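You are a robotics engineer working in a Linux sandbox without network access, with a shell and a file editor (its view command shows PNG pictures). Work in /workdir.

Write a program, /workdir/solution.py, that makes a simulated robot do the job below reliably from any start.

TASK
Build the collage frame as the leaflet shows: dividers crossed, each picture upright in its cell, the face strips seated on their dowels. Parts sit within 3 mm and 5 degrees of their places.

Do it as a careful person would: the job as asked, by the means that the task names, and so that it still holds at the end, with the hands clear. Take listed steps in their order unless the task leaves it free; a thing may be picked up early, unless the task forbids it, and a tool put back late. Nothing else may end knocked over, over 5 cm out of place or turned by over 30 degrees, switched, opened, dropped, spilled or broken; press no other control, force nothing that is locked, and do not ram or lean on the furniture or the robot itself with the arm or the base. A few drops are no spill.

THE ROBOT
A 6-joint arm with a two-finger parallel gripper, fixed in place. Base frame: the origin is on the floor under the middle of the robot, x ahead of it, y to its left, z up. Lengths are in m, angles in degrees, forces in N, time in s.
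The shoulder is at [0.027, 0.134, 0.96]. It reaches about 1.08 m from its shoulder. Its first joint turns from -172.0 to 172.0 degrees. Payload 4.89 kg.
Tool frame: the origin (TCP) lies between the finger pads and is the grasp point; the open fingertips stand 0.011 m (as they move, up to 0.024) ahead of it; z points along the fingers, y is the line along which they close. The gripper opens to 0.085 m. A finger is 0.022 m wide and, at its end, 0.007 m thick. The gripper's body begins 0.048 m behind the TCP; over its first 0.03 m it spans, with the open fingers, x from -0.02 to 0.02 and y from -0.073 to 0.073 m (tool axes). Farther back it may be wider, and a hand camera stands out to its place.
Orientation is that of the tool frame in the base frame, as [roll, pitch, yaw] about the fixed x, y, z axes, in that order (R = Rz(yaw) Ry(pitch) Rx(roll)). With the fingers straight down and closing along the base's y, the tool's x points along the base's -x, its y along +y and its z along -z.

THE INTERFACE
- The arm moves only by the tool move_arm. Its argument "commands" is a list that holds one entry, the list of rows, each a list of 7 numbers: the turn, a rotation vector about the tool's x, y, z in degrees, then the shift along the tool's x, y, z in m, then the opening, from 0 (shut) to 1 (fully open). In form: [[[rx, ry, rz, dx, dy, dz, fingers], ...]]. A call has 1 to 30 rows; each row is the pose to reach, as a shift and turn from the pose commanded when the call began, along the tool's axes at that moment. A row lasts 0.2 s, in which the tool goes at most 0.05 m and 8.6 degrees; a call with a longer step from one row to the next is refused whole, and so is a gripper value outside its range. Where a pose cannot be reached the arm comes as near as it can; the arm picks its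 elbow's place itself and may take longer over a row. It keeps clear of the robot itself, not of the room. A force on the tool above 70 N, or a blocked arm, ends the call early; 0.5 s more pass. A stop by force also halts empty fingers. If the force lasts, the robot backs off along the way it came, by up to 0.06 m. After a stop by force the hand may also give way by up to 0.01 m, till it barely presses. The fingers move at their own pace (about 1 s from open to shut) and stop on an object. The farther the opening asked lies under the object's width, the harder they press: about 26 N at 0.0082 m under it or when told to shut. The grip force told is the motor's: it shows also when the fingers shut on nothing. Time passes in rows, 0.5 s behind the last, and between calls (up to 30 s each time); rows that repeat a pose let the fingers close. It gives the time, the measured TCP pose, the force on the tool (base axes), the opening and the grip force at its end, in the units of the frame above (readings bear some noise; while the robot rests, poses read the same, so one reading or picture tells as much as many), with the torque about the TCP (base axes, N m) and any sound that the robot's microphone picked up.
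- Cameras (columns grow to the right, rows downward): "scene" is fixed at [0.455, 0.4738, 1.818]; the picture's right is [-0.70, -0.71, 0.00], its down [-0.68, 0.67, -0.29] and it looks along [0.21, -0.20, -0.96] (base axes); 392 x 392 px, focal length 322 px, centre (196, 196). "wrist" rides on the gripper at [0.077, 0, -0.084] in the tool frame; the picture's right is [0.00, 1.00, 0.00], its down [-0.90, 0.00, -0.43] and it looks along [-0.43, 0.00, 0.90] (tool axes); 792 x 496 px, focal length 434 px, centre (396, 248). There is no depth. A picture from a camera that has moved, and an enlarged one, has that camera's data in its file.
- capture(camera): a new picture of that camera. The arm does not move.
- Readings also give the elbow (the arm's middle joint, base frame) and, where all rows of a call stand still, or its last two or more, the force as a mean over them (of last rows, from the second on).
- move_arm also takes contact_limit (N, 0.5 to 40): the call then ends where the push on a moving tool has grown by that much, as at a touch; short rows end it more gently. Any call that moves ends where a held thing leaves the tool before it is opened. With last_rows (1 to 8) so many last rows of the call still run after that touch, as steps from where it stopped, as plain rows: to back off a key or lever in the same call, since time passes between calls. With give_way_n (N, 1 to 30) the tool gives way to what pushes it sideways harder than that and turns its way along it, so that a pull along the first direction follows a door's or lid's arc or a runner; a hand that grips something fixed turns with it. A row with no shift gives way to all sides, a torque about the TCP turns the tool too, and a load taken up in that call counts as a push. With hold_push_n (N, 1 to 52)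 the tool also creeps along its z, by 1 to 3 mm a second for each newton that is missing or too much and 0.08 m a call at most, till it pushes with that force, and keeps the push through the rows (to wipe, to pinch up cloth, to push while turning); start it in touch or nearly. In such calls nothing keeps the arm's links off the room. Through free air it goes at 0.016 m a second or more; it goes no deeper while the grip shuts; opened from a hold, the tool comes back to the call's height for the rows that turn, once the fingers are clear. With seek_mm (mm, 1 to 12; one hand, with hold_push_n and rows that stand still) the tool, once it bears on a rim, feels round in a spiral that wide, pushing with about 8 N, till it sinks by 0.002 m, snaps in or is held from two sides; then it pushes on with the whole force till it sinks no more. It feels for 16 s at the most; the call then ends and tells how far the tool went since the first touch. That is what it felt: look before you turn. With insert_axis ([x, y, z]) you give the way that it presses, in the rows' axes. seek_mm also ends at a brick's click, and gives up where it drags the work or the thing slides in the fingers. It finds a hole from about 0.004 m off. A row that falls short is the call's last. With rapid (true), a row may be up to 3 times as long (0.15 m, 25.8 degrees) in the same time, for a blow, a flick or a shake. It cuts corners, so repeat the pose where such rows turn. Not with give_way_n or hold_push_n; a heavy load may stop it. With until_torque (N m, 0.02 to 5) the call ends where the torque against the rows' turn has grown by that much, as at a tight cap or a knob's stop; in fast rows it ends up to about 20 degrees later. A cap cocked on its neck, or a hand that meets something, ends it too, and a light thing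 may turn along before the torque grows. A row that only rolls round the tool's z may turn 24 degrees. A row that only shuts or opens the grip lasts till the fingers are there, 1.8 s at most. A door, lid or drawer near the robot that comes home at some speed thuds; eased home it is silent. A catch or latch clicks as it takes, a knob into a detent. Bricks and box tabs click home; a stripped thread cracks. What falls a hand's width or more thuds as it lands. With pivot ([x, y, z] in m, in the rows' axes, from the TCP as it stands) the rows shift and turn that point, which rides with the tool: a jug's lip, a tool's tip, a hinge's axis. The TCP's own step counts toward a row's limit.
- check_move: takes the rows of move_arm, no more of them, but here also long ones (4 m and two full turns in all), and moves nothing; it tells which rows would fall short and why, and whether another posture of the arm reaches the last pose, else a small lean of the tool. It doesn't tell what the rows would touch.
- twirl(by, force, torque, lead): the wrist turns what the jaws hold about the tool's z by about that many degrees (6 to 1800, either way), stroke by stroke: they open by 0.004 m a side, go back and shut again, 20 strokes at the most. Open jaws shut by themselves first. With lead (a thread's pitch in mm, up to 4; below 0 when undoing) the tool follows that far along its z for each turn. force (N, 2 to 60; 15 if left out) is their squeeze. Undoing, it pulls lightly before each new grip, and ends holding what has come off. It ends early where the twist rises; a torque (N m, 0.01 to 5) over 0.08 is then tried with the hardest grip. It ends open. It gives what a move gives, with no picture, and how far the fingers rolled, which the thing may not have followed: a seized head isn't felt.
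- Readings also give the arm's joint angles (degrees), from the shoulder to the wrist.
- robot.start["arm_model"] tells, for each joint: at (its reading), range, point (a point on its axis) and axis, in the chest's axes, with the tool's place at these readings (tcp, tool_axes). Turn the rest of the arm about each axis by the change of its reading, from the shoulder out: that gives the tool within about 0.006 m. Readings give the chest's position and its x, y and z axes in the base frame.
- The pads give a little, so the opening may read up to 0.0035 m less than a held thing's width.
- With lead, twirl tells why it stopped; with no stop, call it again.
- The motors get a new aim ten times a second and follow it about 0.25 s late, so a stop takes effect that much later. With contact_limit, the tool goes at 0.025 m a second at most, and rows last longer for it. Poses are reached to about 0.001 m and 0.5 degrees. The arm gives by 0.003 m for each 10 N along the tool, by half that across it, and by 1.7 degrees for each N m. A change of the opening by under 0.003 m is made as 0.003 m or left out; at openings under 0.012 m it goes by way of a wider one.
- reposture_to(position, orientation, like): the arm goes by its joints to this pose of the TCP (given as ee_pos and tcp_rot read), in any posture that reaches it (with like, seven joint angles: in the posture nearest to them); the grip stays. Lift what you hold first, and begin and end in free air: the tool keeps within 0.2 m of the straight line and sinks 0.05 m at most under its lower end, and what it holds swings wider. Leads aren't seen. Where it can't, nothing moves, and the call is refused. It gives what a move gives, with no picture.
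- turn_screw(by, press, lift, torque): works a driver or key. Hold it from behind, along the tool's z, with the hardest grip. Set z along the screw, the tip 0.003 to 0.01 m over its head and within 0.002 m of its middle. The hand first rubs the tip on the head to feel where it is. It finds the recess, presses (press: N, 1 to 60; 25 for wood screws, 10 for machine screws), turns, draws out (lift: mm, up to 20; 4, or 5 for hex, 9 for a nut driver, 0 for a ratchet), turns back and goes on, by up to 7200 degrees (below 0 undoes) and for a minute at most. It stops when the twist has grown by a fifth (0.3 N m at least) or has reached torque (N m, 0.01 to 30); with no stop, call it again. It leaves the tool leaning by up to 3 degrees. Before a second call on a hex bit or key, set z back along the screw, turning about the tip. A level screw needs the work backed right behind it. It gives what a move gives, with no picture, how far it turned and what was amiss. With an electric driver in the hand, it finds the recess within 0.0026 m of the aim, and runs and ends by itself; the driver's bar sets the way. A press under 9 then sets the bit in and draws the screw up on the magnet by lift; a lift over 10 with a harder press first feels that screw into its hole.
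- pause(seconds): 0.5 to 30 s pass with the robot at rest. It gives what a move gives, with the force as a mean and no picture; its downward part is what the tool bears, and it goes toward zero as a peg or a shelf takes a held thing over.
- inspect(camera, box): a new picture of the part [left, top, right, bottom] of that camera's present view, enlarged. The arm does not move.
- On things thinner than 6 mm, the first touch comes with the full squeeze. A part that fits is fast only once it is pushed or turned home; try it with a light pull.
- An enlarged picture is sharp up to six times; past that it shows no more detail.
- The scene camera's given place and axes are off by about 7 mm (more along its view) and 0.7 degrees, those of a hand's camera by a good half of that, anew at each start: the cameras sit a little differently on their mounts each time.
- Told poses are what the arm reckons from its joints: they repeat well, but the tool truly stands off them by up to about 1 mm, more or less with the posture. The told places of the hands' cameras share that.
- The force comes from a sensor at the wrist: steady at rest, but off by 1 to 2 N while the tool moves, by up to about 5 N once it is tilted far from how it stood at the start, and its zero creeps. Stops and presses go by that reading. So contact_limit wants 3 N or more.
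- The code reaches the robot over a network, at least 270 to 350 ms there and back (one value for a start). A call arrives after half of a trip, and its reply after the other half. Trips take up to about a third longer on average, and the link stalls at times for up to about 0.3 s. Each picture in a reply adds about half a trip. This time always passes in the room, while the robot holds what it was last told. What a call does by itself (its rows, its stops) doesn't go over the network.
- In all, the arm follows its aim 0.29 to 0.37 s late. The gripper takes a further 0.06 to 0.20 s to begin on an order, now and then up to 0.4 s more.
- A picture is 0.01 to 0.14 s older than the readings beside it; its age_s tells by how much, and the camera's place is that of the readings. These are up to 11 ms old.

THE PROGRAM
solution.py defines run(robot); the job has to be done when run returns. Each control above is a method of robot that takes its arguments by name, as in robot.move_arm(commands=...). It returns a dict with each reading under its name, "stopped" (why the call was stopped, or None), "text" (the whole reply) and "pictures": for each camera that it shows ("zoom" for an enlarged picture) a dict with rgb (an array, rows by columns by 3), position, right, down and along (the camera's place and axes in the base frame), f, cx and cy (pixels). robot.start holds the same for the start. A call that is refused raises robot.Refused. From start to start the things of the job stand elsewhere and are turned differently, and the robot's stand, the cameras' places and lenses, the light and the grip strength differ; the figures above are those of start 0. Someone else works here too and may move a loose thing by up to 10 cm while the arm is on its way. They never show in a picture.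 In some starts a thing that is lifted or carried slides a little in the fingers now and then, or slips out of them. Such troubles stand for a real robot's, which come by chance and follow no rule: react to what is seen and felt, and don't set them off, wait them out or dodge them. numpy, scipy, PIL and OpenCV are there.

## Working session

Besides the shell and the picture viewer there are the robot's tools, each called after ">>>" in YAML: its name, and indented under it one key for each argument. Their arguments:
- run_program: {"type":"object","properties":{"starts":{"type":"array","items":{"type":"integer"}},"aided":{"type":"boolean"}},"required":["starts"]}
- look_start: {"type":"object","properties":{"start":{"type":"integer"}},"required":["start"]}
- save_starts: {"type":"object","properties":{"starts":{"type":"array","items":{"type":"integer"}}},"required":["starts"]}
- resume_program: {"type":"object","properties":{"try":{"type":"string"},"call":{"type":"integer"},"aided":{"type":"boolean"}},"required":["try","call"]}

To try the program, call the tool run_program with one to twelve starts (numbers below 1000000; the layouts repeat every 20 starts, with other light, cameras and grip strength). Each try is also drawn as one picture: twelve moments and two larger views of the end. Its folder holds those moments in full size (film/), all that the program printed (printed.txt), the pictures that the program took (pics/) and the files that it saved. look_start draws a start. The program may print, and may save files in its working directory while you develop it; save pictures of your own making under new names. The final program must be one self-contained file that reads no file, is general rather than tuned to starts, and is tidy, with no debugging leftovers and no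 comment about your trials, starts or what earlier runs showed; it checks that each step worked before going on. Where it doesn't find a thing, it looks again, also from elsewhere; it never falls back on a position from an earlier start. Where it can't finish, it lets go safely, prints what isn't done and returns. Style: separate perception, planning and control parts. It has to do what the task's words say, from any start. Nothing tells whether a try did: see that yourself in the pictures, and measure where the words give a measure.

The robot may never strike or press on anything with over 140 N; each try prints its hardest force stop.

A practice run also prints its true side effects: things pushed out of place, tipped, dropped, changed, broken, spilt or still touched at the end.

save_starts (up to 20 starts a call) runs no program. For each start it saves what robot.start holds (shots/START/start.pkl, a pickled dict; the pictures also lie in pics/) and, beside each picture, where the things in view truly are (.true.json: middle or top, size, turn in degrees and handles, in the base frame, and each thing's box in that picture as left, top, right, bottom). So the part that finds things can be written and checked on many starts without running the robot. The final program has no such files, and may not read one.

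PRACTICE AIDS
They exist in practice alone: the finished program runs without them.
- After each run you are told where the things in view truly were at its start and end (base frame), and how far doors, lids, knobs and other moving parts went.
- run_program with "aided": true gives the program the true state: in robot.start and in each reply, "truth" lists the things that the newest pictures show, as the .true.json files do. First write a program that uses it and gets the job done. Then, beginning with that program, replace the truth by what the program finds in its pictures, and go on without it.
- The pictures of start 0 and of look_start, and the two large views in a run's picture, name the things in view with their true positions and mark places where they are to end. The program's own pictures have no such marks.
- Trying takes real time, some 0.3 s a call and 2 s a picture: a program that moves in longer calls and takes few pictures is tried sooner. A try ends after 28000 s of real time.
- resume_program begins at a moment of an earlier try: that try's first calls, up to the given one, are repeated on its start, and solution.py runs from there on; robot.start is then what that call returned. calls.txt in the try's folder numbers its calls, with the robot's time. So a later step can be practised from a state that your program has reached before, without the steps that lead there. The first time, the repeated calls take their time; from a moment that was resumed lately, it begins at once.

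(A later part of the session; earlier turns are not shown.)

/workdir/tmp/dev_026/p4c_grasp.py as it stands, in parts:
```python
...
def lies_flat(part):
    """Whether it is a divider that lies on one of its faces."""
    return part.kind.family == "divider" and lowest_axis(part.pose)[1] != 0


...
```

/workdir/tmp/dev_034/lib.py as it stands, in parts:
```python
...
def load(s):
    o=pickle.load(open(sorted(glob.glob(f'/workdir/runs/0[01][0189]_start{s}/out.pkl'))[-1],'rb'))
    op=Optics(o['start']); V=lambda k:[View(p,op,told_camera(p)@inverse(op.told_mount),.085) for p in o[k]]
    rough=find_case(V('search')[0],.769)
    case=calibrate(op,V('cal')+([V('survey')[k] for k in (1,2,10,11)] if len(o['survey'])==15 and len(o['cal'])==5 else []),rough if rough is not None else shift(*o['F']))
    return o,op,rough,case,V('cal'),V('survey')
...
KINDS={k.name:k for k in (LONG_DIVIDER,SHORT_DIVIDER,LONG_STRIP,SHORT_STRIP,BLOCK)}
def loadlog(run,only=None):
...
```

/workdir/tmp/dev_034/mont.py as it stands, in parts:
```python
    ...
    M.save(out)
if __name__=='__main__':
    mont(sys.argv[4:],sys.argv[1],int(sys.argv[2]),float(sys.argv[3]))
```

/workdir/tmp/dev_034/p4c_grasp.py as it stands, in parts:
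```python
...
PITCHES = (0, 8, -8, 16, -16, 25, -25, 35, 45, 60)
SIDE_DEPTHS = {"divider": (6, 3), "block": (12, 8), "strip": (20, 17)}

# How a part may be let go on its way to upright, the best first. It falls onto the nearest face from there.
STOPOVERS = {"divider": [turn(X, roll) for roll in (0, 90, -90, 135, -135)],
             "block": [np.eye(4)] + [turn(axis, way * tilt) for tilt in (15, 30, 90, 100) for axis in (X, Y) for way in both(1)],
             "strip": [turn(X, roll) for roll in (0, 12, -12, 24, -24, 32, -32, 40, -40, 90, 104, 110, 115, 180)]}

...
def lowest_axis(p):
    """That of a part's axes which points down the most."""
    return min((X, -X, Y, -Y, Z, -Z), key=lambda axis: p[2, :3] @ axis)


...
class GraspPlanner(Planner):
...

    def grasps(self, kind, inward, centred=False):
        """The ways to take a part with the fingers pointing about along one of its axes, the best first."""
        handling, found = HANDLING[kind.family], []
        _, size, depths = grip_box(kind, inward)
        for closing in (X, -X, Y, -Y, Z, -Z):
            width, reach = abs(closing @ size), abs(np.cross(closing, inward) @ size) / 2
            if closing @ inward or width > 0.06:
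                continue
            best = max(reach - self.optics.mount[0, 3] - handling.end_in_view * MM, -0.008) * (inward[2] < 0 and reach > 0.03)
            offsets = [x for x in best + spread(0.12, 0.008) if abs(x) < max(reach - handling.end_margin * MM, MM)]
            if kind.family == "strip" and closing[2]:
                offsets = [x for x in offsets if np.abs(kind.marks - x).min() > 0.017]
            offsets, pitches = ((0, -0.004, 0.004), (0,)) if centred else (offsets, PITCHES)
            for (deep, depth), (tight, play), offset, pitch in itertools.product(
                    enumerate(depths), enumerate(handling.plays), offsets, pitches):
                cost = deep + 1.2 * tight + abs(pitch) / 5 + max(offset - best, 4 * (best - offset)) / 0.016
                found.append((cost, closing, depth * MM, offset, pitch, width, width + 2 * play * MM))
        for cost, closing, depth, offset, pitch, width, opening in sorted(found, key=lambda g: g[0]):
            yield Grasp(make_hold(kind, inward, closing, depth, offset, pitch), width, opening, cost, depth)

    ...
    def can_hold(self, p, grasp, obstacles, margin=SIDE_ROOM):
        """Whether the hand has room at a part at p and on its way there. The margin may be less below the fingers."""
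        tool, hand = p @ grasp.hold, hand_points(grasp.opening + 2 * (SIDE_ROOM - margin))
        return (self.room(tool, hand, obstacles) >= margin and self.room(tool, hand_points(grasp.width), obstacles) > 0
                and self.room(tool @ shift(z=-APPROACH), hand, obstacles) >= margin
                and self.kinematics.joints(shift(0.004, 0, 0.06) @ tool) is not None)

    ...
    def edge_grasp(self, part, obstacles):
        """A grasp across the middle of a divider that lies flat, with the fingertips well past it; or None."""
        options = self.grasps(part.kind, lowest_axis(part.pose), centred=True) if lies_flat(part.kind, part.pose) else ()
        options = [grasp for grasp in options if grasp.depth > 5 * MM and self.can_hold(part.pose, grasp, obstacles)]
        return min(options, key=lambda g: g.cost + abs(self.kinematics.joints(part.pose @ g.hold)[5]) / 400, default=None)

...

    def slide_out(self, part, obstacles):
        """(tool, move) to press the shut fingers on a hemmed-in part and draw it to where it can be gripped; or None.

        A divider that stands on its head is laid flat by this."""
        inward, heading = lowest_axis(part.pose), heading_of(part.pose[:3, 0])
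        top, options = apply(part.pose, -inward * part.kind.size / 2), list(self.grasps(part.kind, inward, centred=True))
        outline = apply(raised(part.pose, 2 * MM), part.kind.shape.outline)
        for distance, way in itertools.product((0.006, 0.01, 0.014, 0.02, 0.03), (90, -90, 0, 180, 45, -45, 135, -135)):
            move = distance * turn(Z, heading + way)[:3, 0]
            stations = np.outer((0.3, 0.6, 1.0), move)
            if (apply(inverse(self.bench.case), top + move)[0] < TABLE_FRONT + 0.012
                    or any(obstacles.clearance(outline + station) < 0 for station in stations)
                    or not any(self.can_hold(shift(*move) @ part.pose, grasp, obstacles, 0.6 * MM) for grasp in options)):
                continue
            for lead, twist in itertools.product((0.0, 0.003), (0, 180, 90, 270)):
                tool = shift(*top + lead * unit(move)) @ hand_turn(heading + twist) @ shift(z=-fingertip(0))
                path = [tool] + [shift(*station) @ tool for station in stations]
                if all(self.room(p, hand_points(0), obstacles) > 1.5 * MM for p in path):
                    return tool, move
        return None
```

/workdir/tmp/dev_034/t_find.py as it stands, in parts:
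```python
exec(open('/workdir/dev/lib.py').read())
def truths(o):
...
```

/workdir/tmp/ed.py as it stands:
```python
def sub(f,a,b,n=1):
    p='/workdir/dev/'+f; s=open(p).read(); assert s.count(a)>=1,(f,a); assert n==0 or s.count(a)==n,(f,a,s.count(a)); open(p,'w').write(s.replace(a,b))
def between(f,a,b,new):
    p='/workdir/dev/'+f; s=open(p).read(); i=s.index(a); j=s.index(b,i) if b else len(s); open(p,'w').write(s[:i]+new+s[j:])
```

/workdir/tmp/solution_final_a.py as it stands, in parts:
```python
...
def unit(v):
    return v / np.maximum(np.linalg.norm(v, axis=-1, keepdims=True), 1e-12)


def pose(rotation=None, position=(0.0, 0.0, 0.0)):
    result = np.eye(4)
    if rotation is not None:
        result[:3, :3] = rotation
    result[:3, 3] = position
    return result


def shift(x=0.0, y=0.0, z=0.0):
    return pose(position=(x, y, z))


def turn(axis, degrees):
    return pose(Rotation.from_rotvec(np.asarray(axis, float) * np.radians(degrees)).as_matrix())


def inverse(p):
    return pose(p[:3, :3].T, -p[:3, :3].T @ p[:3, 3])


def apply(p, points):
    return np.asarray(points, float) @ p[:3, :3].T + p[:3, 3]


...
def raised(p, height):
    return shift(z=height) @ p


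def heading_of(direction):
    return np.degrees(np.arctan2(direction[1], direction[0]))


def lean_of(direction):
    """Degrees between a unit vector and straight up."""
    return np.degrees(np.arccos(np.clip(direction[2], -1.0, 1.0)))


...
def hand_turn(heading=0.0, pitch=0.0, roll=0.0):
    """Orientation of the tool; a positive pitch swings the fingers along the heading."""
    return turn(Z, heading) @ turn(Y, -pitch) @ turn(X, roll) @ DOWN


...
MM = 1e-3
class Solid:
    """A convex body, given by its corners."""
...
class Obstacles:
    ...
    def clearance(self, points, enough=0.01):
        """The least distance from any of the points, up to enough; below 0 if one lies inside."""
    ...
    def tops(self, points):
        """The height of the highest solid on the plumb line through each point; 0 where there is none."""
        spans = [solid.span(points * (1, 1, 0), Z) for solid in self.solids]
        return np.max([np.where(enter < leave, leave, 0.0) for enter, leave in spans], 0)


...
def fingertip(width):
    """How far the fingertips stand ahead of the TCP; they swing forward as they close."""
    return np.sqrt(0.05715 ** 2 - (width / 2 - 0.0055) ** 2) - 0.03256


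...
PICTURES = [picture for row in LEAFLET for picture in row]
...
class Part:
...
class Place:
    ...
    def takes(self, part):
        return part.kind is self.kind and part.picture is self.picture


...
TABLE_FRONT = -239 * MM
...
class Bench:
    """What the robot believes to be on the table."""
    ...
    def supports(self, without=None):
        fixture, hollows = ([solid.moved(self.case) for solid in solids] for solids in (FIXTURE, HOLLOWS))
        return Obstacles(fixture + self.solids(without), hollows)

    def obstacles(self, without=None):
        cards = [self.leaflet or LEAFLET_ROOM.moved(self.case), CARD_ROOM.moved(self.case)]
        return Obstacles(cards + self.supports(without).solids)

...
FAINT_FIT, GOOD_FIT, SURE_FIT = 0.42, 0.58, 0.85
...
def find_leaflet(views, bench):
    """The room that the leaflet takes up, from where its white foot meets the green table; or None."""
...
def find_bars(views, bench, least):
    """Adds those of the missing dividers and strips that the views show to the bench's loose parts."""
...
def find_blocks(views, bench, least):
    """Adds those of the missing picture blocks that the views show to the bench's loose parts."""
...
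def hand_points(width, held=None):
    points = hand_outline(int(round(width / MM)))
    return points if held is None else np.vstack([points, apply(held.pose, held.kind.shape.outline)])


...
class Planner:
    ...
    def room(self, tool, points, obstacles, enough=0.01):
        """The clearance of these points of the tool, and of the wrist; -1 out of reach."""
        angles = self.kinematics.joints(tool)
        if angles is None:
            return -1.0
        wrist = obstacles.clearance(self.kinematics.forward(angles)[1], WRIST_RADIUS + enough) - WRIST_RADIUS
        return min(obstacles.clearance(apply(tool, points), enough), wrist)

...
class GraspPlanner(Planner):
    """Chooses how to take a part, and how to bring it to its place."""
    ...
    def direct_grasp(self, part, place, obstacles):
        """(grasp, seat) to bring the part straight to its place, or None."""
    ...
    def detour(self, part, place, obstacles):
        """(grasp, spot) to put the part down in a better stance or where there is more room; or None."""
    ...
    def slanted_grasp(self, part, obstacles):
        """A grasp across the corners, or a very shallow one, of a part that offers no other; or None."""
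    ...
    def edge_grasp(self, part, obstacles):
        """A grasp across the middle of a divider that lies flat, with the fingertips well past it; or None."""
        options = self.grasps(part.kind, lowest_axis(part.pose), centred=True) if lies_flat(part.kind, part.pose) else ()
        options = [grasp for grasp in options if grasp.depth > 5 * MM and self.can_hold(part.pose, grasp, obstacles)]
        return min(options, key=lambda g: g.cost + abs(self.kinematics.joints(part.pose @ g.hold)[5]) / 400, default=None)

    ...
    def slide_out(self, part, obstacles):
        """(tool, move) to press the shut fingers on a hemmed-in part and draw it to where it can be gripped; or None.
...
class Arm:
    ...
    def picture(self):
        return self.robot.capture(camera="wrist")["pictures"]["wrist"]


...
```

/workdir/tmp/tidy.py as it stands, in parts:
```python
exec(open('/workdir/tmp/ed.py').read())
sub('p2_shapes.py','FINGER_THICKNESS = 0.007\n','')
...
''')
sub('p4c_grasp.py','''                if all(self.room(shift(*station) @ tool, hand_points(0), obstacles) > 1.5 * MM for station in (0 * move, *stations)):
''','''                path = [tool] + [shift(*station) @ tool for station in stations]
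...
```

```bash
cd /workdir; cat > tmp/t_lane.py <<'EOF'
exec(open('/workdir/dev/lib.py').read())
from multiprocessing import Pool
def rest(kind,p,b):
    sup=b.supports(); pts=apply(p,kind.shape.outline); return raised(p,(sup.tops(pts)-pts[:,2]).max())
def bench_of(run):
    f=f'/workdir/tmp/bench_{run}.pkl'
    L,op,vs=loadlog(run,range(23) if not os.path.exists(f) else ())
    if not os.path.exists(f):
        b=Bench(vs[21].case); b.leaflet=find_leaflet(vs[1:22],b); find_bars(vs[1:22],b,GOOD_FIT); find_blocks(vs[1:22],b,GOOD_FIT-.08)
        pickle.dump((b.case,b.leaflet.corners,[(p.kind.name,p.pose,p.picture and p.picture.name) for p in b.loose]),open(f,'wb'))
    case,leaf,loose=pickle.load(open(f,'rb')); b=Bench(case); b.leaflet=Solid(leaf)
    PIC={p.name:p for p in PICTURES}
    return L,op,b,[Part(KINDS[k],p,PIC.get(n)) for k,p,n in loose]
def solve(pl,b,others,part,place):
    kind=part.kind; steps=[]
    for n in range(5):
        b.loose=others+[part]; ob=b.obstacles(part)
        if pl.direct_grasp(part,place,ob): return steps+['done']
        if pl.edge_grasp(part,ob): return steps+['stand']
        if pl.detour(part,place,ob): return steps+['detour']
        if plan:=pl.slide_out(part,ob):
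            part=replace(part,pose=shift(*plan[1])@part.pose); steps.append('slide%d'%round(np.linalg.norm(plan[1])*1e3))
            if kind.family=='divider' and lean_of(part.pose[:3,2])>170: b.loose=others; part=replace(part,pose=rest(kind,part.pose@turn(X,90),b))
            continue
        if pl.slanted_grasp(part,ob): return steps+['slant']
        break
    return steps+['STUCK']
def one(a):
    run,k,heading,roll,xs,ys=a
    L,op,b,loose=bench_of(run); pl=GraspPlanner(L['start'],op,b); place=b.places[k]; kind=place.kind
    others=list(loose)
    for i,q in enumerate(b.places[:k+1]):
        q.filled=i<k; c=next((o for o in others if q.takes(o)),None)
        if c: others.remove(c)
    out=[]; t0=time.time(); worst=0
    for y,x in itertools.product(ys,xs):
        b.loose=others; t=time.time()
        p=rest(kind,b.case@shift(x*MM,y*MM)@turn(Z,heading)@turn(X,roll),b)
        s=solve(pl,b,others,Part(kind,p,place.picture),place); worst=max(worst,time.time()-t)
        if s[-1] not in('done','stand'): out.append(f'({x},{y},{(p[2,3]-b.case[2,3])*1e3:.0f}) '+'+'.join(s))
        elif len(s)>1: out.append(f'({x},{y}) '+'+'.join(s[:-1]))
    return f'{run} k{k} h{heading} r{roll} [{time.time()-t0:.0f}s worst {worst:.0f}s]: '+'; '.join(out)
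if __name__=='__main__':
    run=sys.argv[1]; bench_of(run)
    jobs=eval(sys.argv[2])
    for r in Pool(2).imap(one,[(run,*j) for j in jobs]): print(r,flush=True)
EOF
OMP_NUM_THREADS=1 OPENBLAS_NUM_THREADS=1 timeout 560 python3 tmp/t_lane.py 037_start244 "[(0,92,90,range(-226,135,4),(0,)),(1,90,90,range(-226,135,4),(0,)),(2,90,90,range(-70,71,4),(0,)),(3,0,90,(0,),range(-150,160,4)),(2,90,90,range(-226,-100,4),(280,150,60))]"
```

```text
037_start244 k0 h92 r90 [72s worst 12s]: (-226,0,-27) detour; (-222,0,-27) detour; (-218,0,-27) slide6+detour; (-214,0,-27) slide10+detour; (-210,0,-18) detour; (-206,0,-18) detour; (-202,0,-18) detour; (-162,0,-12) detour; (-158,0) slide10; (-154,0) slide14; (-150,0,-4) detour; (-146,0,-4) detour; (-134,0,-4) detour; (-130,0,-4) detour; (-126,0,-12) STUCK; (-122,0,-12) STUCK; (-118,0,-18) STUCK; (-114,0,-18) STUCK; (-110,0,2) detour; (-106,0,2) detour; (-102,0,2) detour; (-98,0,2) detour; (-94,0,2) detour; (-90,0,2) detour; (-86,0,2) detour; (-82,0,2) detour; (-78,0,2) detour; (-74,0,2) detour; (-70,0,2) detour; (-66,0,2) detour; (-62,0,2) detour; (-58,0,2) detour; (58,0,2) detour; (62,0,2) detour; (66,0,2) detour; (70,0,2) detour; (74,0,2) detour; (78,0,2) detour; (82,0,2) detour; (86,0,2) detour; (90,0,2) detour; (94,0,2) detour; (98,0,2) detour; (102,0,2) detour; (106,0,2) detour; (110,0,2) detour; (114,0,-18) slide14+detour; (118,0,-18) slide10+detour; (122,0,-18) slide6+detour; (126,0,-18) detour; (130,0,-18) detour; (134,0,-18) detour
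037_start244 k1 h90 r90 [76s worst 10s]: (-226,0,-27) detour; (-222,0,-27) slide6+detour; (-218,0,-27) slide6+detour; (-214,0,-27) slide10+detour; (-210,0,-27) slide14+detour; (-206,0,-18) detour; (-202,0,-18) detour; (-198,0,-18) detour; (-186,0,-18) detour; (-174,0,-18) detour; (-170,0,-18) detour; (-162,0,-18) detour; (-158,0,-18) detour; (-146,0,-18) detour; (-134,0,-18) detour; (-130,0,-18) detour; (-122,0,-18) STUCK; (-118,0,-18) STUCK; (-114,0,-18) STUCK; (-110,0,-18) STUCK; (-106,0,2) detour; (-102,0,2) detour; (-98,0,2) detour; (-94,0,2) detour; (-90,0,2) detour; (-86,0,2) detour; (-82,0,2) detour; (-78,0,2) detour; (-74,0,2) detour; (-70,0,2) detour; (-66,0,2) detour; (-62,0,2) detour; (-58,0,2) detour; (6,0,2) detour; (10,0,2) detour; (14,0,2) detour; (18,0,2) detour; (30,0,2) detour; (34,0,2) detour; (38,0,2) detour; (42,0,2) detour; (58,0,2) detour; (62,0,2) detour; (66,0,2) detour; (70,0,2) detour; (74,0,2) detour; (78,0,2) detour; (82,0,2) detour; (86,0,2) detour; (90,0,2) detour; (94,0,2) detour; (98,0,2) detour; (102,0,2) detour; (106,0,2) detour; (110,0,-18) STUCK; (114,0,-18) slide14+detour; (118,0,-18) slide10+detour; (122,0,-18) slide6+detour; (126,0,-18) slide6+detour; (130,0,-18) detour; (134,0,-18) detour
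037_start244 k2 h90 r90 [280s worst 13s]: (-70,0,2) detour; (-66,0,2) detour; (-62,0,-12) STUCK; (-58,0,-12) STUCK; (-54,0,-12) STUCK; (-50,0,-12) STUCK; (-46,0,-12) STUCK; (-42,0,-12) STUCK; (-38,0,-12) STUCK; (-34,0,-12) STUCK; (-30,0,2) detour; (-18,0,2) detour; (-14,0,-12) STUCK; (-10,0,-12) STUCK; (-6,0,-12) STUCK; (-2,0,-12) STUCK; (2,0,-12) STUCK; (6,0,-12) STUCK; (10,0,-12) STUCK; (14,0,-12) STUCK; (18,0,2) detour; (30,0,2) detour; (34,0,-12) STUCK; (38,0,-12) STUCK; (42,0,-12) STUCK; (46,0,-12) STUCK; (50,0,-12) STUCK; (54,0,-12) STUCK; (58,0,-12) STUCK; (62,0,-12) STUCK; (66,0,2) detour; (70,0,2) detour
037_start244 k3 h0 r90 [38s worst 11s]: (0,-150,-0) detour; (0,-146,-0) detour; (0,-142,-0) detour; (0,-134,-1) slide6+detour; (0,-130,-1) slide10+detour; (0,-126,2) detour; (0,-122,2) detour; (0,-118,2) detour; (0,-114,2) detour; (0,-110,2) detour; (0,-106,2) detour; (0,-102,2) detour; (0,-98,2) detour; (0,-94,2) detour; (0,-90,2) detour; (0,-86,2) detour; (0,-82,2) detour; (0,-78,2) detour; (0,-74,2) detour; (0,-50,2) detour; (0,-46,2) detour; (0,-42,2) detour; (0,-38,2) detour; (0,-22,2) detour; (0,-18,2) detour; (0,-14,2) detour; (0,74,2) detour; (0,78,2) detour; (0,82,2) detour; (0,86,2) detour; (0,90,2) detour; (0,94,2) detour; (0,98,2) detour; (0,102,2) detour; (0,106,2) detour; (0,110,2) detour; (0,114,2) detour; (0,118,2) detour; (0,122,2) detour; (0,126,2) detour; (0,130,-18) STUCK; (0,134,-18) slide14+detour; (0,138,-18) slide10+detour; (0,142,-18) slide6+detour; (0,146,-18) detour; (0,150,-18) slide6+detour; (0,154) slide6; (0,158) slide10
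037_start244 k2 h90 r90 [86s worst 12s]: (-226,280,-27) detour; (-222,280,-27) slide6+detour; (-218,280,-27) slide6+detour; (-214,280,-27) slide10+detour; (-210,280,-27) slide14+detour; (-206,280,-18) detour; (-202,280,-18) detour; (-194,280,-18) detour; (-190,280,-18) detour; (-178,280,-18) detour; (-174,280) slide6; (-170,280) slide6; (-166,280) slide10; (-162,280) slide14; (-158,280,-3) detour; (-142,280,-3) detour; (-138,280) slide14; (-134,280) slide10; (-130,280,-18) slide10+detour; (-126,280,-18) slide6+detour; (-122,280,-18) detour; (-118,280,-18) detour; (-114,280,-18) detour; (-110,280,-18) detour; (-226,150,-27) detour; (-222,150,-27) slide6+detour; (-218,150,-27) slide6+detour; (-214,150,-27) slide10+detour; (-210,150,-27) slide14+detour; (-206,150,-18) detour; (-202,150,-18) detour; (-194,150,-18) detour; (-190,150,-18) detour; (-178,150,-18) detour; (-130,150,-18) detour; (-226,60,-27) detour; (-222,60,-27) slide6+detour; (-218,60,-27) slide6+detour; (-214,60,-27) slide10+detour; (-210,60,-27) slide14+detour; (-206,60,-18) detour; (-202,60,-18) detour; (-198,60,-18) detour; (-194,60,-12) detour; (-190,60,-12) detour; (-186,60,-18) detour; (-182,60,-12) detour; (-178,60,-12) detour; (-174,60,-18) detour; (-170,60,-18) detour; (-166,60,-12) detour; (-162,60,-18) detour; (-158,60,-18) detour; (-154,60,-12) detour; (-150,60,-12) detour; (-146,60,-18) detour; (-142,60,-12) detour; (-138,60,-12) detour; (-134,60,-18) detour; (-130,60,-18) detour; (-126,60,-12) slide6+detour; (-122,60,-18) STUCK; (-118,60,-18) STUCK; (-114,60,-12) slide14+detour; (-110,60,-12) STUCK; (-106,60,2) detour; (-102,60,2) detour
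```

```bash
cd /workdir; python3 - <<'EOF'
import glob,re,collections
C=collections.defaultdict(collections.Counter); notes=[]
for f in sorted(glob.glob('runs/0[23]*_start*/events.txt')):
    if f[5:8]<'028': continue
    n=0; name=None
    for l in open(f):
        if 'PICK' in l: name=l.split('PICK ')[1].split(' cost')[0]; name='block' if 'picture' in name else name; n=0
        if 'line_up' in l: n+=1
        if 'SEATED' in l and name: C[name][n]+=1; (n>2) and notes.append((f[5:18],name,n)); name=None
        if 'did not go in' in l: C[name]['fail%d'%n]+=1; notes.append((f[5:18],name,'fail',n))
for k,v in C.items(): print(k,dict(v))
print(notes)
EOF
for d in runs/03[456]_start*; do awk -v d=$d '$4=="capture"{c++} END{printf "%s:%d ", substr(d,15), c}' $d/calls.txt; done
```

```text
long divider {1: 64, 2: 16, 4: 3, 6: 2, 7: 1, 5: 2, 'fail10': 1}
short divider {1: 66, 10: 1, 2: 15, 4: 4, 'fail10': 1, 'fail9': 1}
block {1: 359, 2: 3, 0: 2}
long face strip {1: 73, 'fail0': 2, 2: 3, 4: 1, 5: 3}
short face strip {1: 74, 2: 4, 3: 1}
[('028_start36/e', 'short divider', 10), ('028_start58/e', 'long face strip', 'fail', 0), ('029_start46/e', 'long divider', 4), ('029_start47/e', 'short divider', 4), ('029_start51/e', 'long divider', 4), ('030_start57/e', 'short divider', 4), ('030_start79/e', 'long divider', 6), ('030_start79/e', 'long divider', 7), ('030_start79/e', 'short divider', 4), ('031_start61/e', 'short face strip', 3), ('031_start72/e', 'short divider', 4), ('031_start78/e', 'long face strip', 'fail', 0), ('031_start78/e', 'long face strip', 4), ('032_start86/e', 'long face strip', 5), ('032_start92/e', 'long divider', 5), ('032_start92/e', 'long divider', 5), ('032_start96/e', 'long divider', 6), ('032_start96/e', 'short divider', 'fail', 10), ('032_start96/e', 'short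 divider', 'fail', 9), ('032_start96/e', 'long face strip', 5), ('033_start116/', 'long divider', 4), ('033_start97/e', 'long divider', 'fail', 10), ('037_start244/', 'long face strip', 5)]
200:178 203:166 208:153 211:158 212:162 216:154 219:149 221:164 225:177 230:179 233:156 235:153 238:159 242:179 244:163 246:194 247:150 249:158 254:185 257:149 
```

```bash
cd /workdir; for r in 033_start97 032_start96 030_start79; do echo == $r; grep -n "PICK\|held\|line_up\|height\|MISHAP\|SEATED\| case " runs/$r/events.txt | awk '/picture/{exit} {print}' | sed 's/^[0-9]*:\[[0-9]* [0-9]*s\] *//' | awk '/^held/{h=$4 $5 " y" $14 " " $(NF-6) $(NF-5) $(NF-4) " dyaw " $(NF-2); next} /^case/{c=$NF; next} /^line_up/{l=$NF; next} /^height/{ if(l!="") printf "   %s caseyaw %s mis %s -> %s\n",h,c,l,$2; l=""; next} {print substr($0,1,70)}' | head -42; done | cut -c1-130
```

```text
== 033_start97
PICK long divider cost 0.0 open 16 [-20.01, 0.0, 21.48, 0.0, 0.0, 0.0]
   [-0.01,0.01, y17.07] d[0.2,0.5,0.1] dyaw 0.3 caseyaw 0.02] mis 1.0] -> 0.5
SEATED long divider
PICK long divider cost 0.0 open 16 [20.01, 0.0, 21.48, 0.0, 0.0, 180.0
   [-0.01,0.11, y16.7] d[-0.2,0.0,0.9] dyaw 0.2 caseyaw -0.09] mis 0.9] -> 6.1
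   [0.02,-0.01, y16.5] d[-0.3,0.8,-0.3] dyaw -0.3 caseyaw 0.06] mis 0.5] -> 6.7
   [-0.03,0.01, y16.7] d[0.1,0.1,0.6] dyaw 0.1 caseyaw -0.04] mis 0.5] -> 14.4
   [-0.03,-0.01, y16.86] d[0.2,0.2,0.3] dyaw 0.1 caseyaw 0.03] mis 0.7] -> 6.8
   [0.04,0.0, y16.8] d[-0.7,0.0,0.3] dyaw 0.2 caseyaw -0.04] mis 0.8] -> 15.1
   [-0.05,-0.01, y16.9] d[0.3,0.3,0.4] dyaw 0.0 caseyaw 0.04] mis 0.7] -> 9.8
   [0.02,0.01, y16.9] d[0.1,0.4,0.2] dyaw 0.1 caseyaw 0.02] mis 0.8] -> 8.6
   [-0.03,0.07, y16.8] d[0.2,0.3,0.4] dyaw -0.2 caseyaw 0.04] mis 0.7] -> 5.5
   [0.05,-0.1, y16.9] d[0.2,0.3,0.2] dyaw 0.2 caseyaw -0.04] mis 1.1] -> 9.1
   [-0.06,0.02, y16.71] d[0.3,0.1,0.4] dyaw 0.0 caseyaw -0.01] mis 0.6] -> 6.2
MISHAP the long divider did not go in
PICK long divider cost 0.0 open 16 [20.01, 0.0, 21.48, 0.0, 0.0, 180.0
   [-0.03,0.05, y16.9] d[-0.7,0.7,0.1] dyaw 0.1 caseyaw -0.04] mis 0.9] -> 0.4
SEATED long divider
PICK short divider cost 0.0 open 16 [-2.01, 0.0, 21.48, 0.0, 0.0, 0.0]
   [0.03,-0.02, y17.4] d[-0.1,0.3,-0.5] dyaw 0.0 caseyaw 0.04] mis 0.2] -> 0.6
SEATED short divider
PICK short divider cost 0.0 open 16 [-2.01, 0.0, 21.48, 0.0, 0.0, 0.0]
   [-0.0,0.05, y16.6] d[-0.6,-0.2,0.7] dyaw -0.1 caseyaw 0.04] mis 0.7] -> 0.1
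SEATED short divider
== 032_start96
PICK long divider cost 0.0 open 16 [-14.77, 0.0, 21.48, 0.0, 0.0, 0.0]
   [-0.01,-0.02, y17.0] d[0.4,-0.5,0.9] dyaw -0.1 caseyaw -0.01] mis 0.8] -> 5.5
   [0.01,0.02, y16.7] d[0.5,-0.8,0.8] dyaw -0.0 caseyaw -0.05] mis 0.8] -> 7.0
   [0.05,-0.01, y16.6] d[0.5,-0.5,1.0] dyaw -0.1 caseyaw 0.06] mis 0.8] -> 6.5
   [-0.02,0.01, y16.9] d[0.6,-0.7,0.7] dyaw -0.0 caseyaw -0.0] mis 0.6] -> 8.0
   [-0.11,0.0, y16.53] d[0.5,-0.8,0.9] dyaw -0.4 caseyaw -0.08] mis 1.1] -> 6.6
   [0.13,-0.02, y16.4] d[0.6,-1.1,0.3] dyaw -0.1 caseyaw 0.06] mis [0.6] -> 1.1
SEATED long divider
PICK long divider cost 1.0 open 26 [0.0, -23.57, 0.0, 90.0, 0.0, 0.0]
PICK long divider cost 0.0 open 26 [0.0, -20.57, 0.0, 90.0, 0.0, 0.0]
PICK long divider cost 0.0 open 16 [-14.77, 0.0, 21.48, 0.0, 0.0, 0.0]
stopped: stopped in row 6: the held thing left the tool; th [-0.4, -0.
MISHAP the part slipped out of the fingers
PICK long divider cost 0.0 open 16 [-14.77, 0.0, 21.48, 0.0, 0.0, 0.0]
   [-0.02,0.02, y16.5] d[0.9,-0.5,0.3] dyaw 0.1 caseyaw 0.0] mis 0.4] -> 9.1
   [-0.08,0.02, y16.9] d[0.9,-0.9,1.1] dyaw -0.0 caseyaw -0.03] mis 1.0] -> 0.3
SEATED long divider
PICK short divider cost 0.0 open 16 [3.23, 0.0, 21.48, 0.0, 0.0, 0.0]
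   [0.02,-0.01, y16.4] d[0.6,-0.7,0.1] dyaw 0.1 caseyaw 0.07] mis [0.7] -> 7.7
   [0.01,0.01, y16.5] d[0.3,-1.1,1.2] dyaw 0.1 caseyaw 0.01] mis 1.0] -> 0.5
SEATED short divider
PICK short divider cost 3.0 open 26 [-32.0, -23.57, 0.0, 90.0, 0.0, 0.
PICK short divider cost 0.0 open 26 [0.0, 20.57, 0.0, -90.0, -0.0, -0.
PICK short divider cost 0.0 open 16 [-3.23, 0.0, 21.48, 0.0, 0.0, 180.
   [-0.12,-0.12, y16.7] d[0.7,-0.6,0.7] dyaw -0.2 caseyaw 0.01] mis 1.0] -> 7.3
   [0.06,-0.01, y16.91] d[1.1,-0.3,1.0] dyaw -0.1 caseyaw -0.08] mis 0.5] -> 7.7
   [-0.09,0.0, y16.8] d[0.7,-0.6,0.8] dyaw -0.0 caseyaw -0.0] mis 0.9] -> 7.6
   [0.04,0.01, y16.9] d[0.1,-1.1,1.1] dyaw -0.1 caseyaw 0.08] mis 1.3] -> 9.4
   [0.07,-0.01, y16.6] d[0.0,-0.6,1.3] dyaw 0.2 caseyaw -0.04] mis 1.0] -> 8.6
   [-0.01,0.01, y16.3] d[0.2,-0.3,0.8] dyaw -0.1 caseyaw -0.04] mis 1.0] -> 7.3
   [0.05,-0.0, y16.6] d[1.1,-1.0,0.4] dyaw -0.1 caseyaw 0.05] mis 0.2] -> 9.0
   [0.11,-0.01, y16.5] d[0.7,-0.5,0.3] dyaw -0.3 caseyaw -0.04] mis 0.7] -> 8.9
   [-0.12,0.02, y16.5] d[-0.1,-0.2,0.4] dyaw -0.3 caseyaw 0.05] mis 0.7] -> 8.8
   [0.09,-0.01, y16.49] d[0.1,-0.8,0.5] dyaw -0.1 caseyaw -0.01] mis 0.8] -> 9.8
MISHAP the short divider did not go in
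PICK short divider cost 1.0 open 26 [0.0, 23.57, 0.0, 0.0, 127.28, 127
PICK short divider cost 0.0 open 26 [0.0, 20.57, 0.0, -90.0, -0.0, -0.
PICK short divider cost 0.0 open 16 [-3.23, 0.0, 21.48, 0.0, 0.0, 180.
   [-0.06,0.01, y16.8] d[0.3,-0.6,0.3] dyaw -0.0 caseyaw 0.01] mis 0.7] -> 8.9
   [0.1,0.0, y16.51] d[0.3,-0.7,0.3] dyaw -0.2 caseyaw 0.05] mis 0.8] -> 9.6
   [0.03,0.01, y16.21] d[0.3,-0.5,0.8] dyaw -0.0 caseyaw -0.05] mis 0.3] -> 9.1
   [-0.01,0.0, y16.2] d[0.6,-0.7,0.9] dyaw 0.1 caseyaw -0.07] mis 0.8] -> 8.0
== 030_start79
PICK long divider cost 0.0 open 16 [19.8, 0.0, 21.48, 0.0, 0.0, 180.0]
   [-0.01,0.04, y16.5] d[-0.8,-1.3,0.9] dyaw 0.0 caseyaw -0.01] mis 0.7] -> 6.3
   [-0.01,-0.01, y16.6] d[-0.7,-0.3,0.8] dyaw -0.1 caseyaw -0.03] mis 0.6] -> 6.6
   [0.05,0.01, y16.9] d[-1.1,-0.6,-0.4] dyaw -0.2 caseyaw -0.05] mis 1.0] -> 7.5
   [0.0,-0.0, y16.1] d[-0.9,-0.7,0.2] dyaw -0.5 caseyaw 0.02] mis [0.7] -> 6.6
   [-0.01,-0.01, y16.5] d[-0.5,-0.9,0.9] dyaw -0.1 caseyaw -0.02] mis 1.1] -> 14.1
   [-0.16,0.0, y16.4] d[-1.1,-1.0,0.0] dyaw 0.0 caseyaw -0.04] mis 0.8] -> 0.3
SEATED long divider
PICK long divider cost 1.2 open 11 [19.8, 0.0, 21.48, 0.0, 0.0, 180.0]
   [-0.03,0.01, y16.67] d[-0.3,-0.3,0.4] dyaw 0.2 caseyaw 0.01] mis [1.0] -> 7.6
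   [0.13,0.05, y16.27] d[-0.4,-0.3,1.1] dyaw 0.2 caseyaw -0.03] mis 1.0] -> 7.3
   [-0.0,0.05, y16.3] d[-1.1,-1.3,0.2] dyaw 0.1 caseyaw -0.02] mis 1.0] -> 13.8
   [-0.11,-0.02, y16.3] d[-1.4,-0.8,1.1] dyaw 0.1 caseyaw -0.01] mis 0.6] -> 8.0
   [0.01,-0.11, y16.2] d[-0.7,-1.0,1.1] dyaw 0.1 caseyaw -0.01] mis 1.2] -> 6.0
   [0.01,0.17, y16.7] d[-1.0,-0.4,0.7] dyaw 0.1 caseyaw -0.02] mis 1.2] -> 14.6
   [-0.0,-0.14, y16.9] d[-0.7,-0.1,0.5] dyaw 0.3 caseyaw 0.01] mis 0.5] -> 0.1
SEATED long divider
PICK short divider cost 0.0 open 16 [-1.8, 0.0, 21.48, 0.0, 0.0, 0.0]
   [0.03,0.01, y16.6] d[-0.5,-0.7,0.9] dyaw 0.1 caseyaw 0.02] mis 1.3] -> -0.1
SEATED short divider
PICK short divider cost 0.0 open 16 [-1.8, 0.0, 21.48, 0.0, 0.0, 0.0]
   [0.01,0.08, y16.7] d[0.3,-0.7,-0.3] dyaw -0.1 caseyaw 0.02] mis 0.5] -> 12.4
   [-0.01,-0.02, y17.0] d[-0.2,-0.9,0.3] dyaw 0.1 caseyaw 0.04] mis 1.2] -> 13.3
   [-0.04,0.08, y16.8] d[-0.4,-0.6,0.6] dyaw 0.0 caseyaw -0.08] mis 1.0] -> 13.3
   [0.04,-0.04, y16.5] d[-0.2,-0.5,0.9] dyaw 0.0 caseyaw 0.08] mis 0.7] -> 0.6
SEATED short divider
```

```bash
cd /workdir; cat > tmp/e1.py <<'EOF'
exec(open('/workdir/tmp/ed.py').read())
between('p4c_grasp.py','    def slide_out(self, part, obstacles):',None,'''    def slide_out(self, part, obstacles):
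        """(tool, move) to press the shut fingers on a hemmed-in part and draw it to where it can be gripped; or None.

        A divider that stands on its head is laid flat by this. What a part only grazes on its way will guide it."""
        inward, heading = lowest_axis(part.pose), heading_of(part.pose[:3, 0])
        top, options = apply(part.pose, -inward * part.kind.size / 2), list(self.grasps(part.kind, inward, centred=True))
        outline = apply(raised(part.pose, 2 * MM), part.kind.shape.outline)
        for graze, (distance, way) in itertools.product((0.0, 2.5 * MM), SLIDES):
            move = distance * turn(Z, heading + way)[:3, 0]
            stations = np.linspace(0, move, int(distance / 0.01) + 4)[1:]
            if (apply(inverse(self.bench.case), top + move)[0] < TABLE_FRONT + 0.012
                    or any(obstacles.clearance(outline + station) < -graze for station in stations)
                    or not any(self.can_hold(shift(*move) @ part.pose, grasp, obstacles, 0.6 * MM) for grasp in options)):
                continue
            for lead, twist in itertools.product((0.0, 0.003), (0, 180, 90, 270)):
                tool = shift(*top + lead * unit(move)) @ hand_turn(heading + twist) @ shift(z=-fingertip(0))
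                path = [tool] + [shift(*station) @ tool for station in stations]
                if all(self.room(p, hand_points(0), obstacles) > 1.5 * MM for p in path):
                    return tool, move
        return None
''')
sub('p4c_grasp.py','''SIDE_DEPTHS = {"divider": (6, 3), "block": (12, 8), "strip": (20, 17)}
''','''SIDE_DEPTHS = {"divider": (6, 3), "block": (12, 8), "strip": (20, 17)}

# How far, and at what angle to its length, a part may be drawn: a little to any side, or lengthwise out of a lane.
SLIDES = [*itertools.product((0.006, 0.01, 0.014, 0.02, 0.03), (90, -90, 0, 180, 45, -45, 135, -135)),
          *itertools.product((0.06, 0.09, 0.12, 0.15, 0.18), (0, 180, 3, -3, 177, -177))]
''')
EOF
python3 tmp/e1.py
OMP_NUM_THREADS=1 OPENBLAS_NUM_THREADS=1 timeout 560 python3 tmp/t_lane.py 037_start244 "[(0,92,90,range(-124,-111,2),(0,)),(1,90,90,range(-122,-109,2),(0,20,-30)),(1,88,-90,range(-122,-111,3),(0,)),(2,90,90,range(-122,-109,4),(60,0,-60)),(3,0,90,(0,20),(128,130,132,-128,-130)),(1,90,90,(110,112),(0,))]"
python3 - <<'EOF'
import glob,collections
C=collections.defaultdict(collections.Counter)
for f in sorted(glob.glob('/workdir/runs/0[23]*_start*/events.txt')):
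    if f[14:17]<'028': continue
    n=0; name=None
    for l in open(f):
        if 'PICK' in l: name=(l.split('PICK ')[1][:5],'180' in l.split(',')[-1]) if 'divider' in l else None; n=0
        if 'line_up' in l: n+=1
        if 'SEATED' in l and name: C[name][n]+=1; name=None
        if 'did not go in' in l and name: C[name]['fail']+=1
for k,v in C.items(): print(k,dict(v))
EOF
```

```text
037_start244 k0 h92 r90 [45s worst 14s]: (-124,0) slide120; (-122,0,-12) slide120+detour; (-120,0,-18) STUCK; (-118,0,-18) slide150+detour; (-116,0,-18) STUCK; (-114,0,-18) STUCK; (-112,0,2) detour
037_start244 k1 h90 r90 [67s worst 11s]: (-122,0,-18) slide6+detour; (-120,0,-18) slide150+detour; (-118,0,-18) slide10+detour; (-116,0,-18) slide14+detour; (-114,0,-18) slide14+detour; (-112,0,-18) slide20+detour; (-110,0,-18) STUCK; (-122,20,-18) slide6+detour; (-120,20,-18) slide120+detour; (-118,20,-18) slide10+detour; (-116,20) slide14; (-114,20) slide14; (-112,20) slide20; (-110,20,-12) STUCK; (-122,-30,-18) slide6+detour; (-120,-30,-18) slide180+detour; (-118,-30,-18) slide14+detour; (-116,-30) slide14; (-114,-30) slide14; (-112,-30) slide20; (-110,-30,-12) STUCK
037_start244 k1 h88 r-90 [7s worst 2s]: (-122,0) slide6; (-119,0,-18) slide10+detour; (-116,0,-18) slide14+detour; (-113,0,-18) slide14+detour
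037_start244 k2 h90 r90 [73s worst 13s]: (-122,60,-18) STUCK; (-118,60,-18) slide90+detour; (-114,60,-12) slide14+detour; (-110,60,-12) STUCK; (-122,0,-18) slide6+detour; (-118,0,-18) slide10+detour; (-114,0,-18) slide14+detour; (-110,0,-18) STUCK; (-122,-60,-18) STUCK; (-118,-60,-18) slide90+detour; (-114,-60,-12) slide14+detour; (-110,-60,-12) STUCK
037_start244 k3 h0 r90 [69s worst 12s]: (0,128,-18) STUCK; (20,128,-12) STUCK; (0,130,-18) STUCK; (20,130,-12) STUCK; (0,132,-18) slide14+detour; (20,132) slide14; (0,-128,-18) STUCK; (20,-128,-12) STUCK; (0,-130,-1) slide10+detour; (20,-130,-1) slide10+detour
037_start244 k1 h90 r90 [9s worst 8s]: (110,0,-18) STUCK; (112,0,-18) slide20+detour
('long ', False) {1: 42, 2: 10, 4: 2, 5: 2, 6: 1}
('short', False) {1: 62, 10: 1, 2: 15, 4: 4}
('long ', True) {2: 6, 1: 22, 4: 1, 6: 1, 7: 1, 'fail': 1}
('short', True) {1: 4, 'fail': 2}
```

```bash
cd /workdir; cat > tmp/e2.py <<'EOF'
exec(open('/workdir/tmp/ed.py').read())
between('p4c_grasp.py','    def slide_out(self, part, obstacles):',None,'''    def slide_out(self, part, obstacles):
        """(tool, move) to press the shut fingers on a hemmed-in part and draw it to where it can be gripped; or None.

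        A divider that stands on its head is laid flat by this. A lane guides a part that grazes it lengthwise."""
        inward, heading = lowest_axis(part.pose), heading_of(part.pose[:3, 0])
        top, across = apply(part.pose, -inward * part.kind.size / 2), turn(Z, heading)[:3, 1]
        outline = apply(raised(part.pose, 2 * MM), part.kind.shape.outline)
        for slides, graze, centred in ((SHORT_SLIDES, 0.0, True), (LANE_SLIDES, 2.5 * MM, False)):
            options = list(self.grasps(part.kind, inward, centred, pitches=(0,)))
            for distance, way in slides:
                move = distance * turn(Z, heading + way)[:3, 0]
                stations = np.linspace(0, move, int(distance / 0.01) + 4)[1:]
                if (apply(inverse(self.bench.case), top + move)[0] < TABLE_FRONT + 0.012
                        or any(obstacles.clearance(outline + station) < -graze for station in stations)
                        or not any(self.can_hold(shift(*move) @ part.pose, g, obstacles, 0.6 * MM) for g in options)):
                    continue
                for aside, lead, twist in itertools.product((0.0, 0.005, -0.005), (0.0, 0.003), (0, 180, 90, 270)):
                    spot = top + aside * across + lead * unit(move)
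                    tool = shift(*spot) @ hand_turn(heading + twist) @ shift(z=-fingertip(0))
                    path = [tool] + [shift(*station) @ tool for station in stations]
                    if all(self.room(p, hand_points(0), obstacles) > 1.5 * MM for p in path):
                        return tool, move
        return None
''')
between('p4c_grasp.py','SLIDES = [*itertools','\n# How a part may be let go','''SHORT_SLIDES = list(itertools.product((0.006, 0.01, 0.014, 0.02, 0.03), (90, -90, 0, 180, 45, -45, 135, -135)))
LANE_SLIDES = list(itertools.product((0.04, 0.06, 0.08, 0.10, 0.12), (0, 180, 3, -3, 177, -177)))
''')
sub('p4c_grasp.py','def grasps(self, kind, inward, centred=False):','def grasps(self, kind, inward, centred=False, pitches=PITCHES):')
sub('p4c_grasp.py','''            offsets, pitches = ((0, -0.004, 0.004), (0,)) if centred else (offsets, PITCHES)
''','''            offsets = (0, -0.004, 0.004) if centred else offsets
''')
sub('p4c_grasp.py','''        options = self.grasps(part.kind, lowest_axis(part.pose), centred=True) if lies_flat(part.kind, part.pose) else ()
''','''        if not lies_flat(part.kind, part.pose):
            return None
        options = self.grasps(part.kind, lowest_axis(part.pose), centred=True, pitches=(0,))
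''')
EOF
python3 tmp/e2.py; grep -n "centred" dev/p*.py | cut -c1-150
OMP_NUM_THREADS=1 OPENBLAS_NUM_THREADS=1 timeout 570 python3 tmp/t_lane.py 037_start244 "[(0,92,90,range(-124,-113,2),(0,)),(1,90,90,range(-122,-109,2),(0,20,-30)),(1,88,-90,range(-122,-111,3),(0,)),(2,90,90,range(-122,-109,4),(60,0,-60)),(3,0,90,(0,20),(128,130,-128)),(1,90,90,(110,112),(0,))]"
```

```text
dev/p4c_grasp.py:76:    def grasps(self, kind, inward, centred=False, pitches=PITCHES):
dev/p4c_grasp.py:88:            offsets = (0, -0.004, 0.004) if centred else offsets
dev/p4c_grasp.py:204:        options = self.grasps(part.kind, lowest_axis(part.pose), centred=True, pitches=(0,))
dev/p4c_grasp.py:232:        for slides, graze, centred in ((SHORT_SLIDES, 0.0, True), (LANE_SLIDES, 2.5 * MM, False)):
dev/p4c_grasp.py:233:            options = list(self.grasps(part.kind, inward, centred, pitches=(0,)))
037_start244 k0 h92 r90 [19s worst 4s]: (-124,0,-12) slide40+detour; (-122,0,-12) slide40+detour; (-120,0,-18) slide60+detour; (-118,0,-18) slide60+detour; (-116,0,-18) slide60+detour; (-114,0,-18) slide60+detour
037_start244 k1 h90 r90 [50s worst 9s]: (-122,0,-18) slide60+detour; (-120,0,-18) slide60+detour; (-118,0,-18) slide60+detour; (-116,0,-18) slide60+detour; (-114,0,-18) STUCK; (-112,0,-18) slide60+detour; (-110,0,-18) slide60+detour; (-122,20,-18) slide40+detour; (-120,20,-18) slide40+detour; (-118,20,-18) slide40+detour; (-116,20) slide14; (-114,20) slide14; (-112,20) slide20; (-110,20) slide20; (-122,-30,-18) slide40+detour; (-120,-30,-18) slide40+detour; (-118,-30,-18) slide40+detour; (-116,-30) slide14; (-114,-30) slide14; (-112,-30) slide20; (-110,-30) slide20
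037_start244 k1 h88 r-90 [10s worst 3s]: (-122,0) slide6; (-119,0,-18) slide60+detour; (-116,0,-18) slide60+detour; (-113,0,-18) slide60+detour
037_start244 k2 h90 r90 [59s worst 13s]: (-122,60,-18) STUCK; (-118,60,-18) slide40+detour; (-114,60,-12) slide14+detour; (-110,60,-12) slide20+detour; (-122,0,-18) slide80+detour; (-118,0,-18) slide80+detour; (-114,0,-18) STUCK; (-110,0,-18) slide80+detour; (-122,-60,-18) STUCK; (-118,-60,-18) slide40+detour; (-114,-60,-12) slide14+detour; (-110,-60,-12) slide20+detour
037_start244 k3 h0 r90 [9s worst 2s]: (0,128,-18) slide20+detour; (20,128) slide20; (0,130,-18) slide60+detour; (20,130) slide20; (0,-128,-18) slide60+detour; (20,-128,-12) slide40+detour
037_start244 k1 h90 r90 [2s worst 1s]: (110,0,-18) slide20+detour; (112,0,-18) slide20+detour
```

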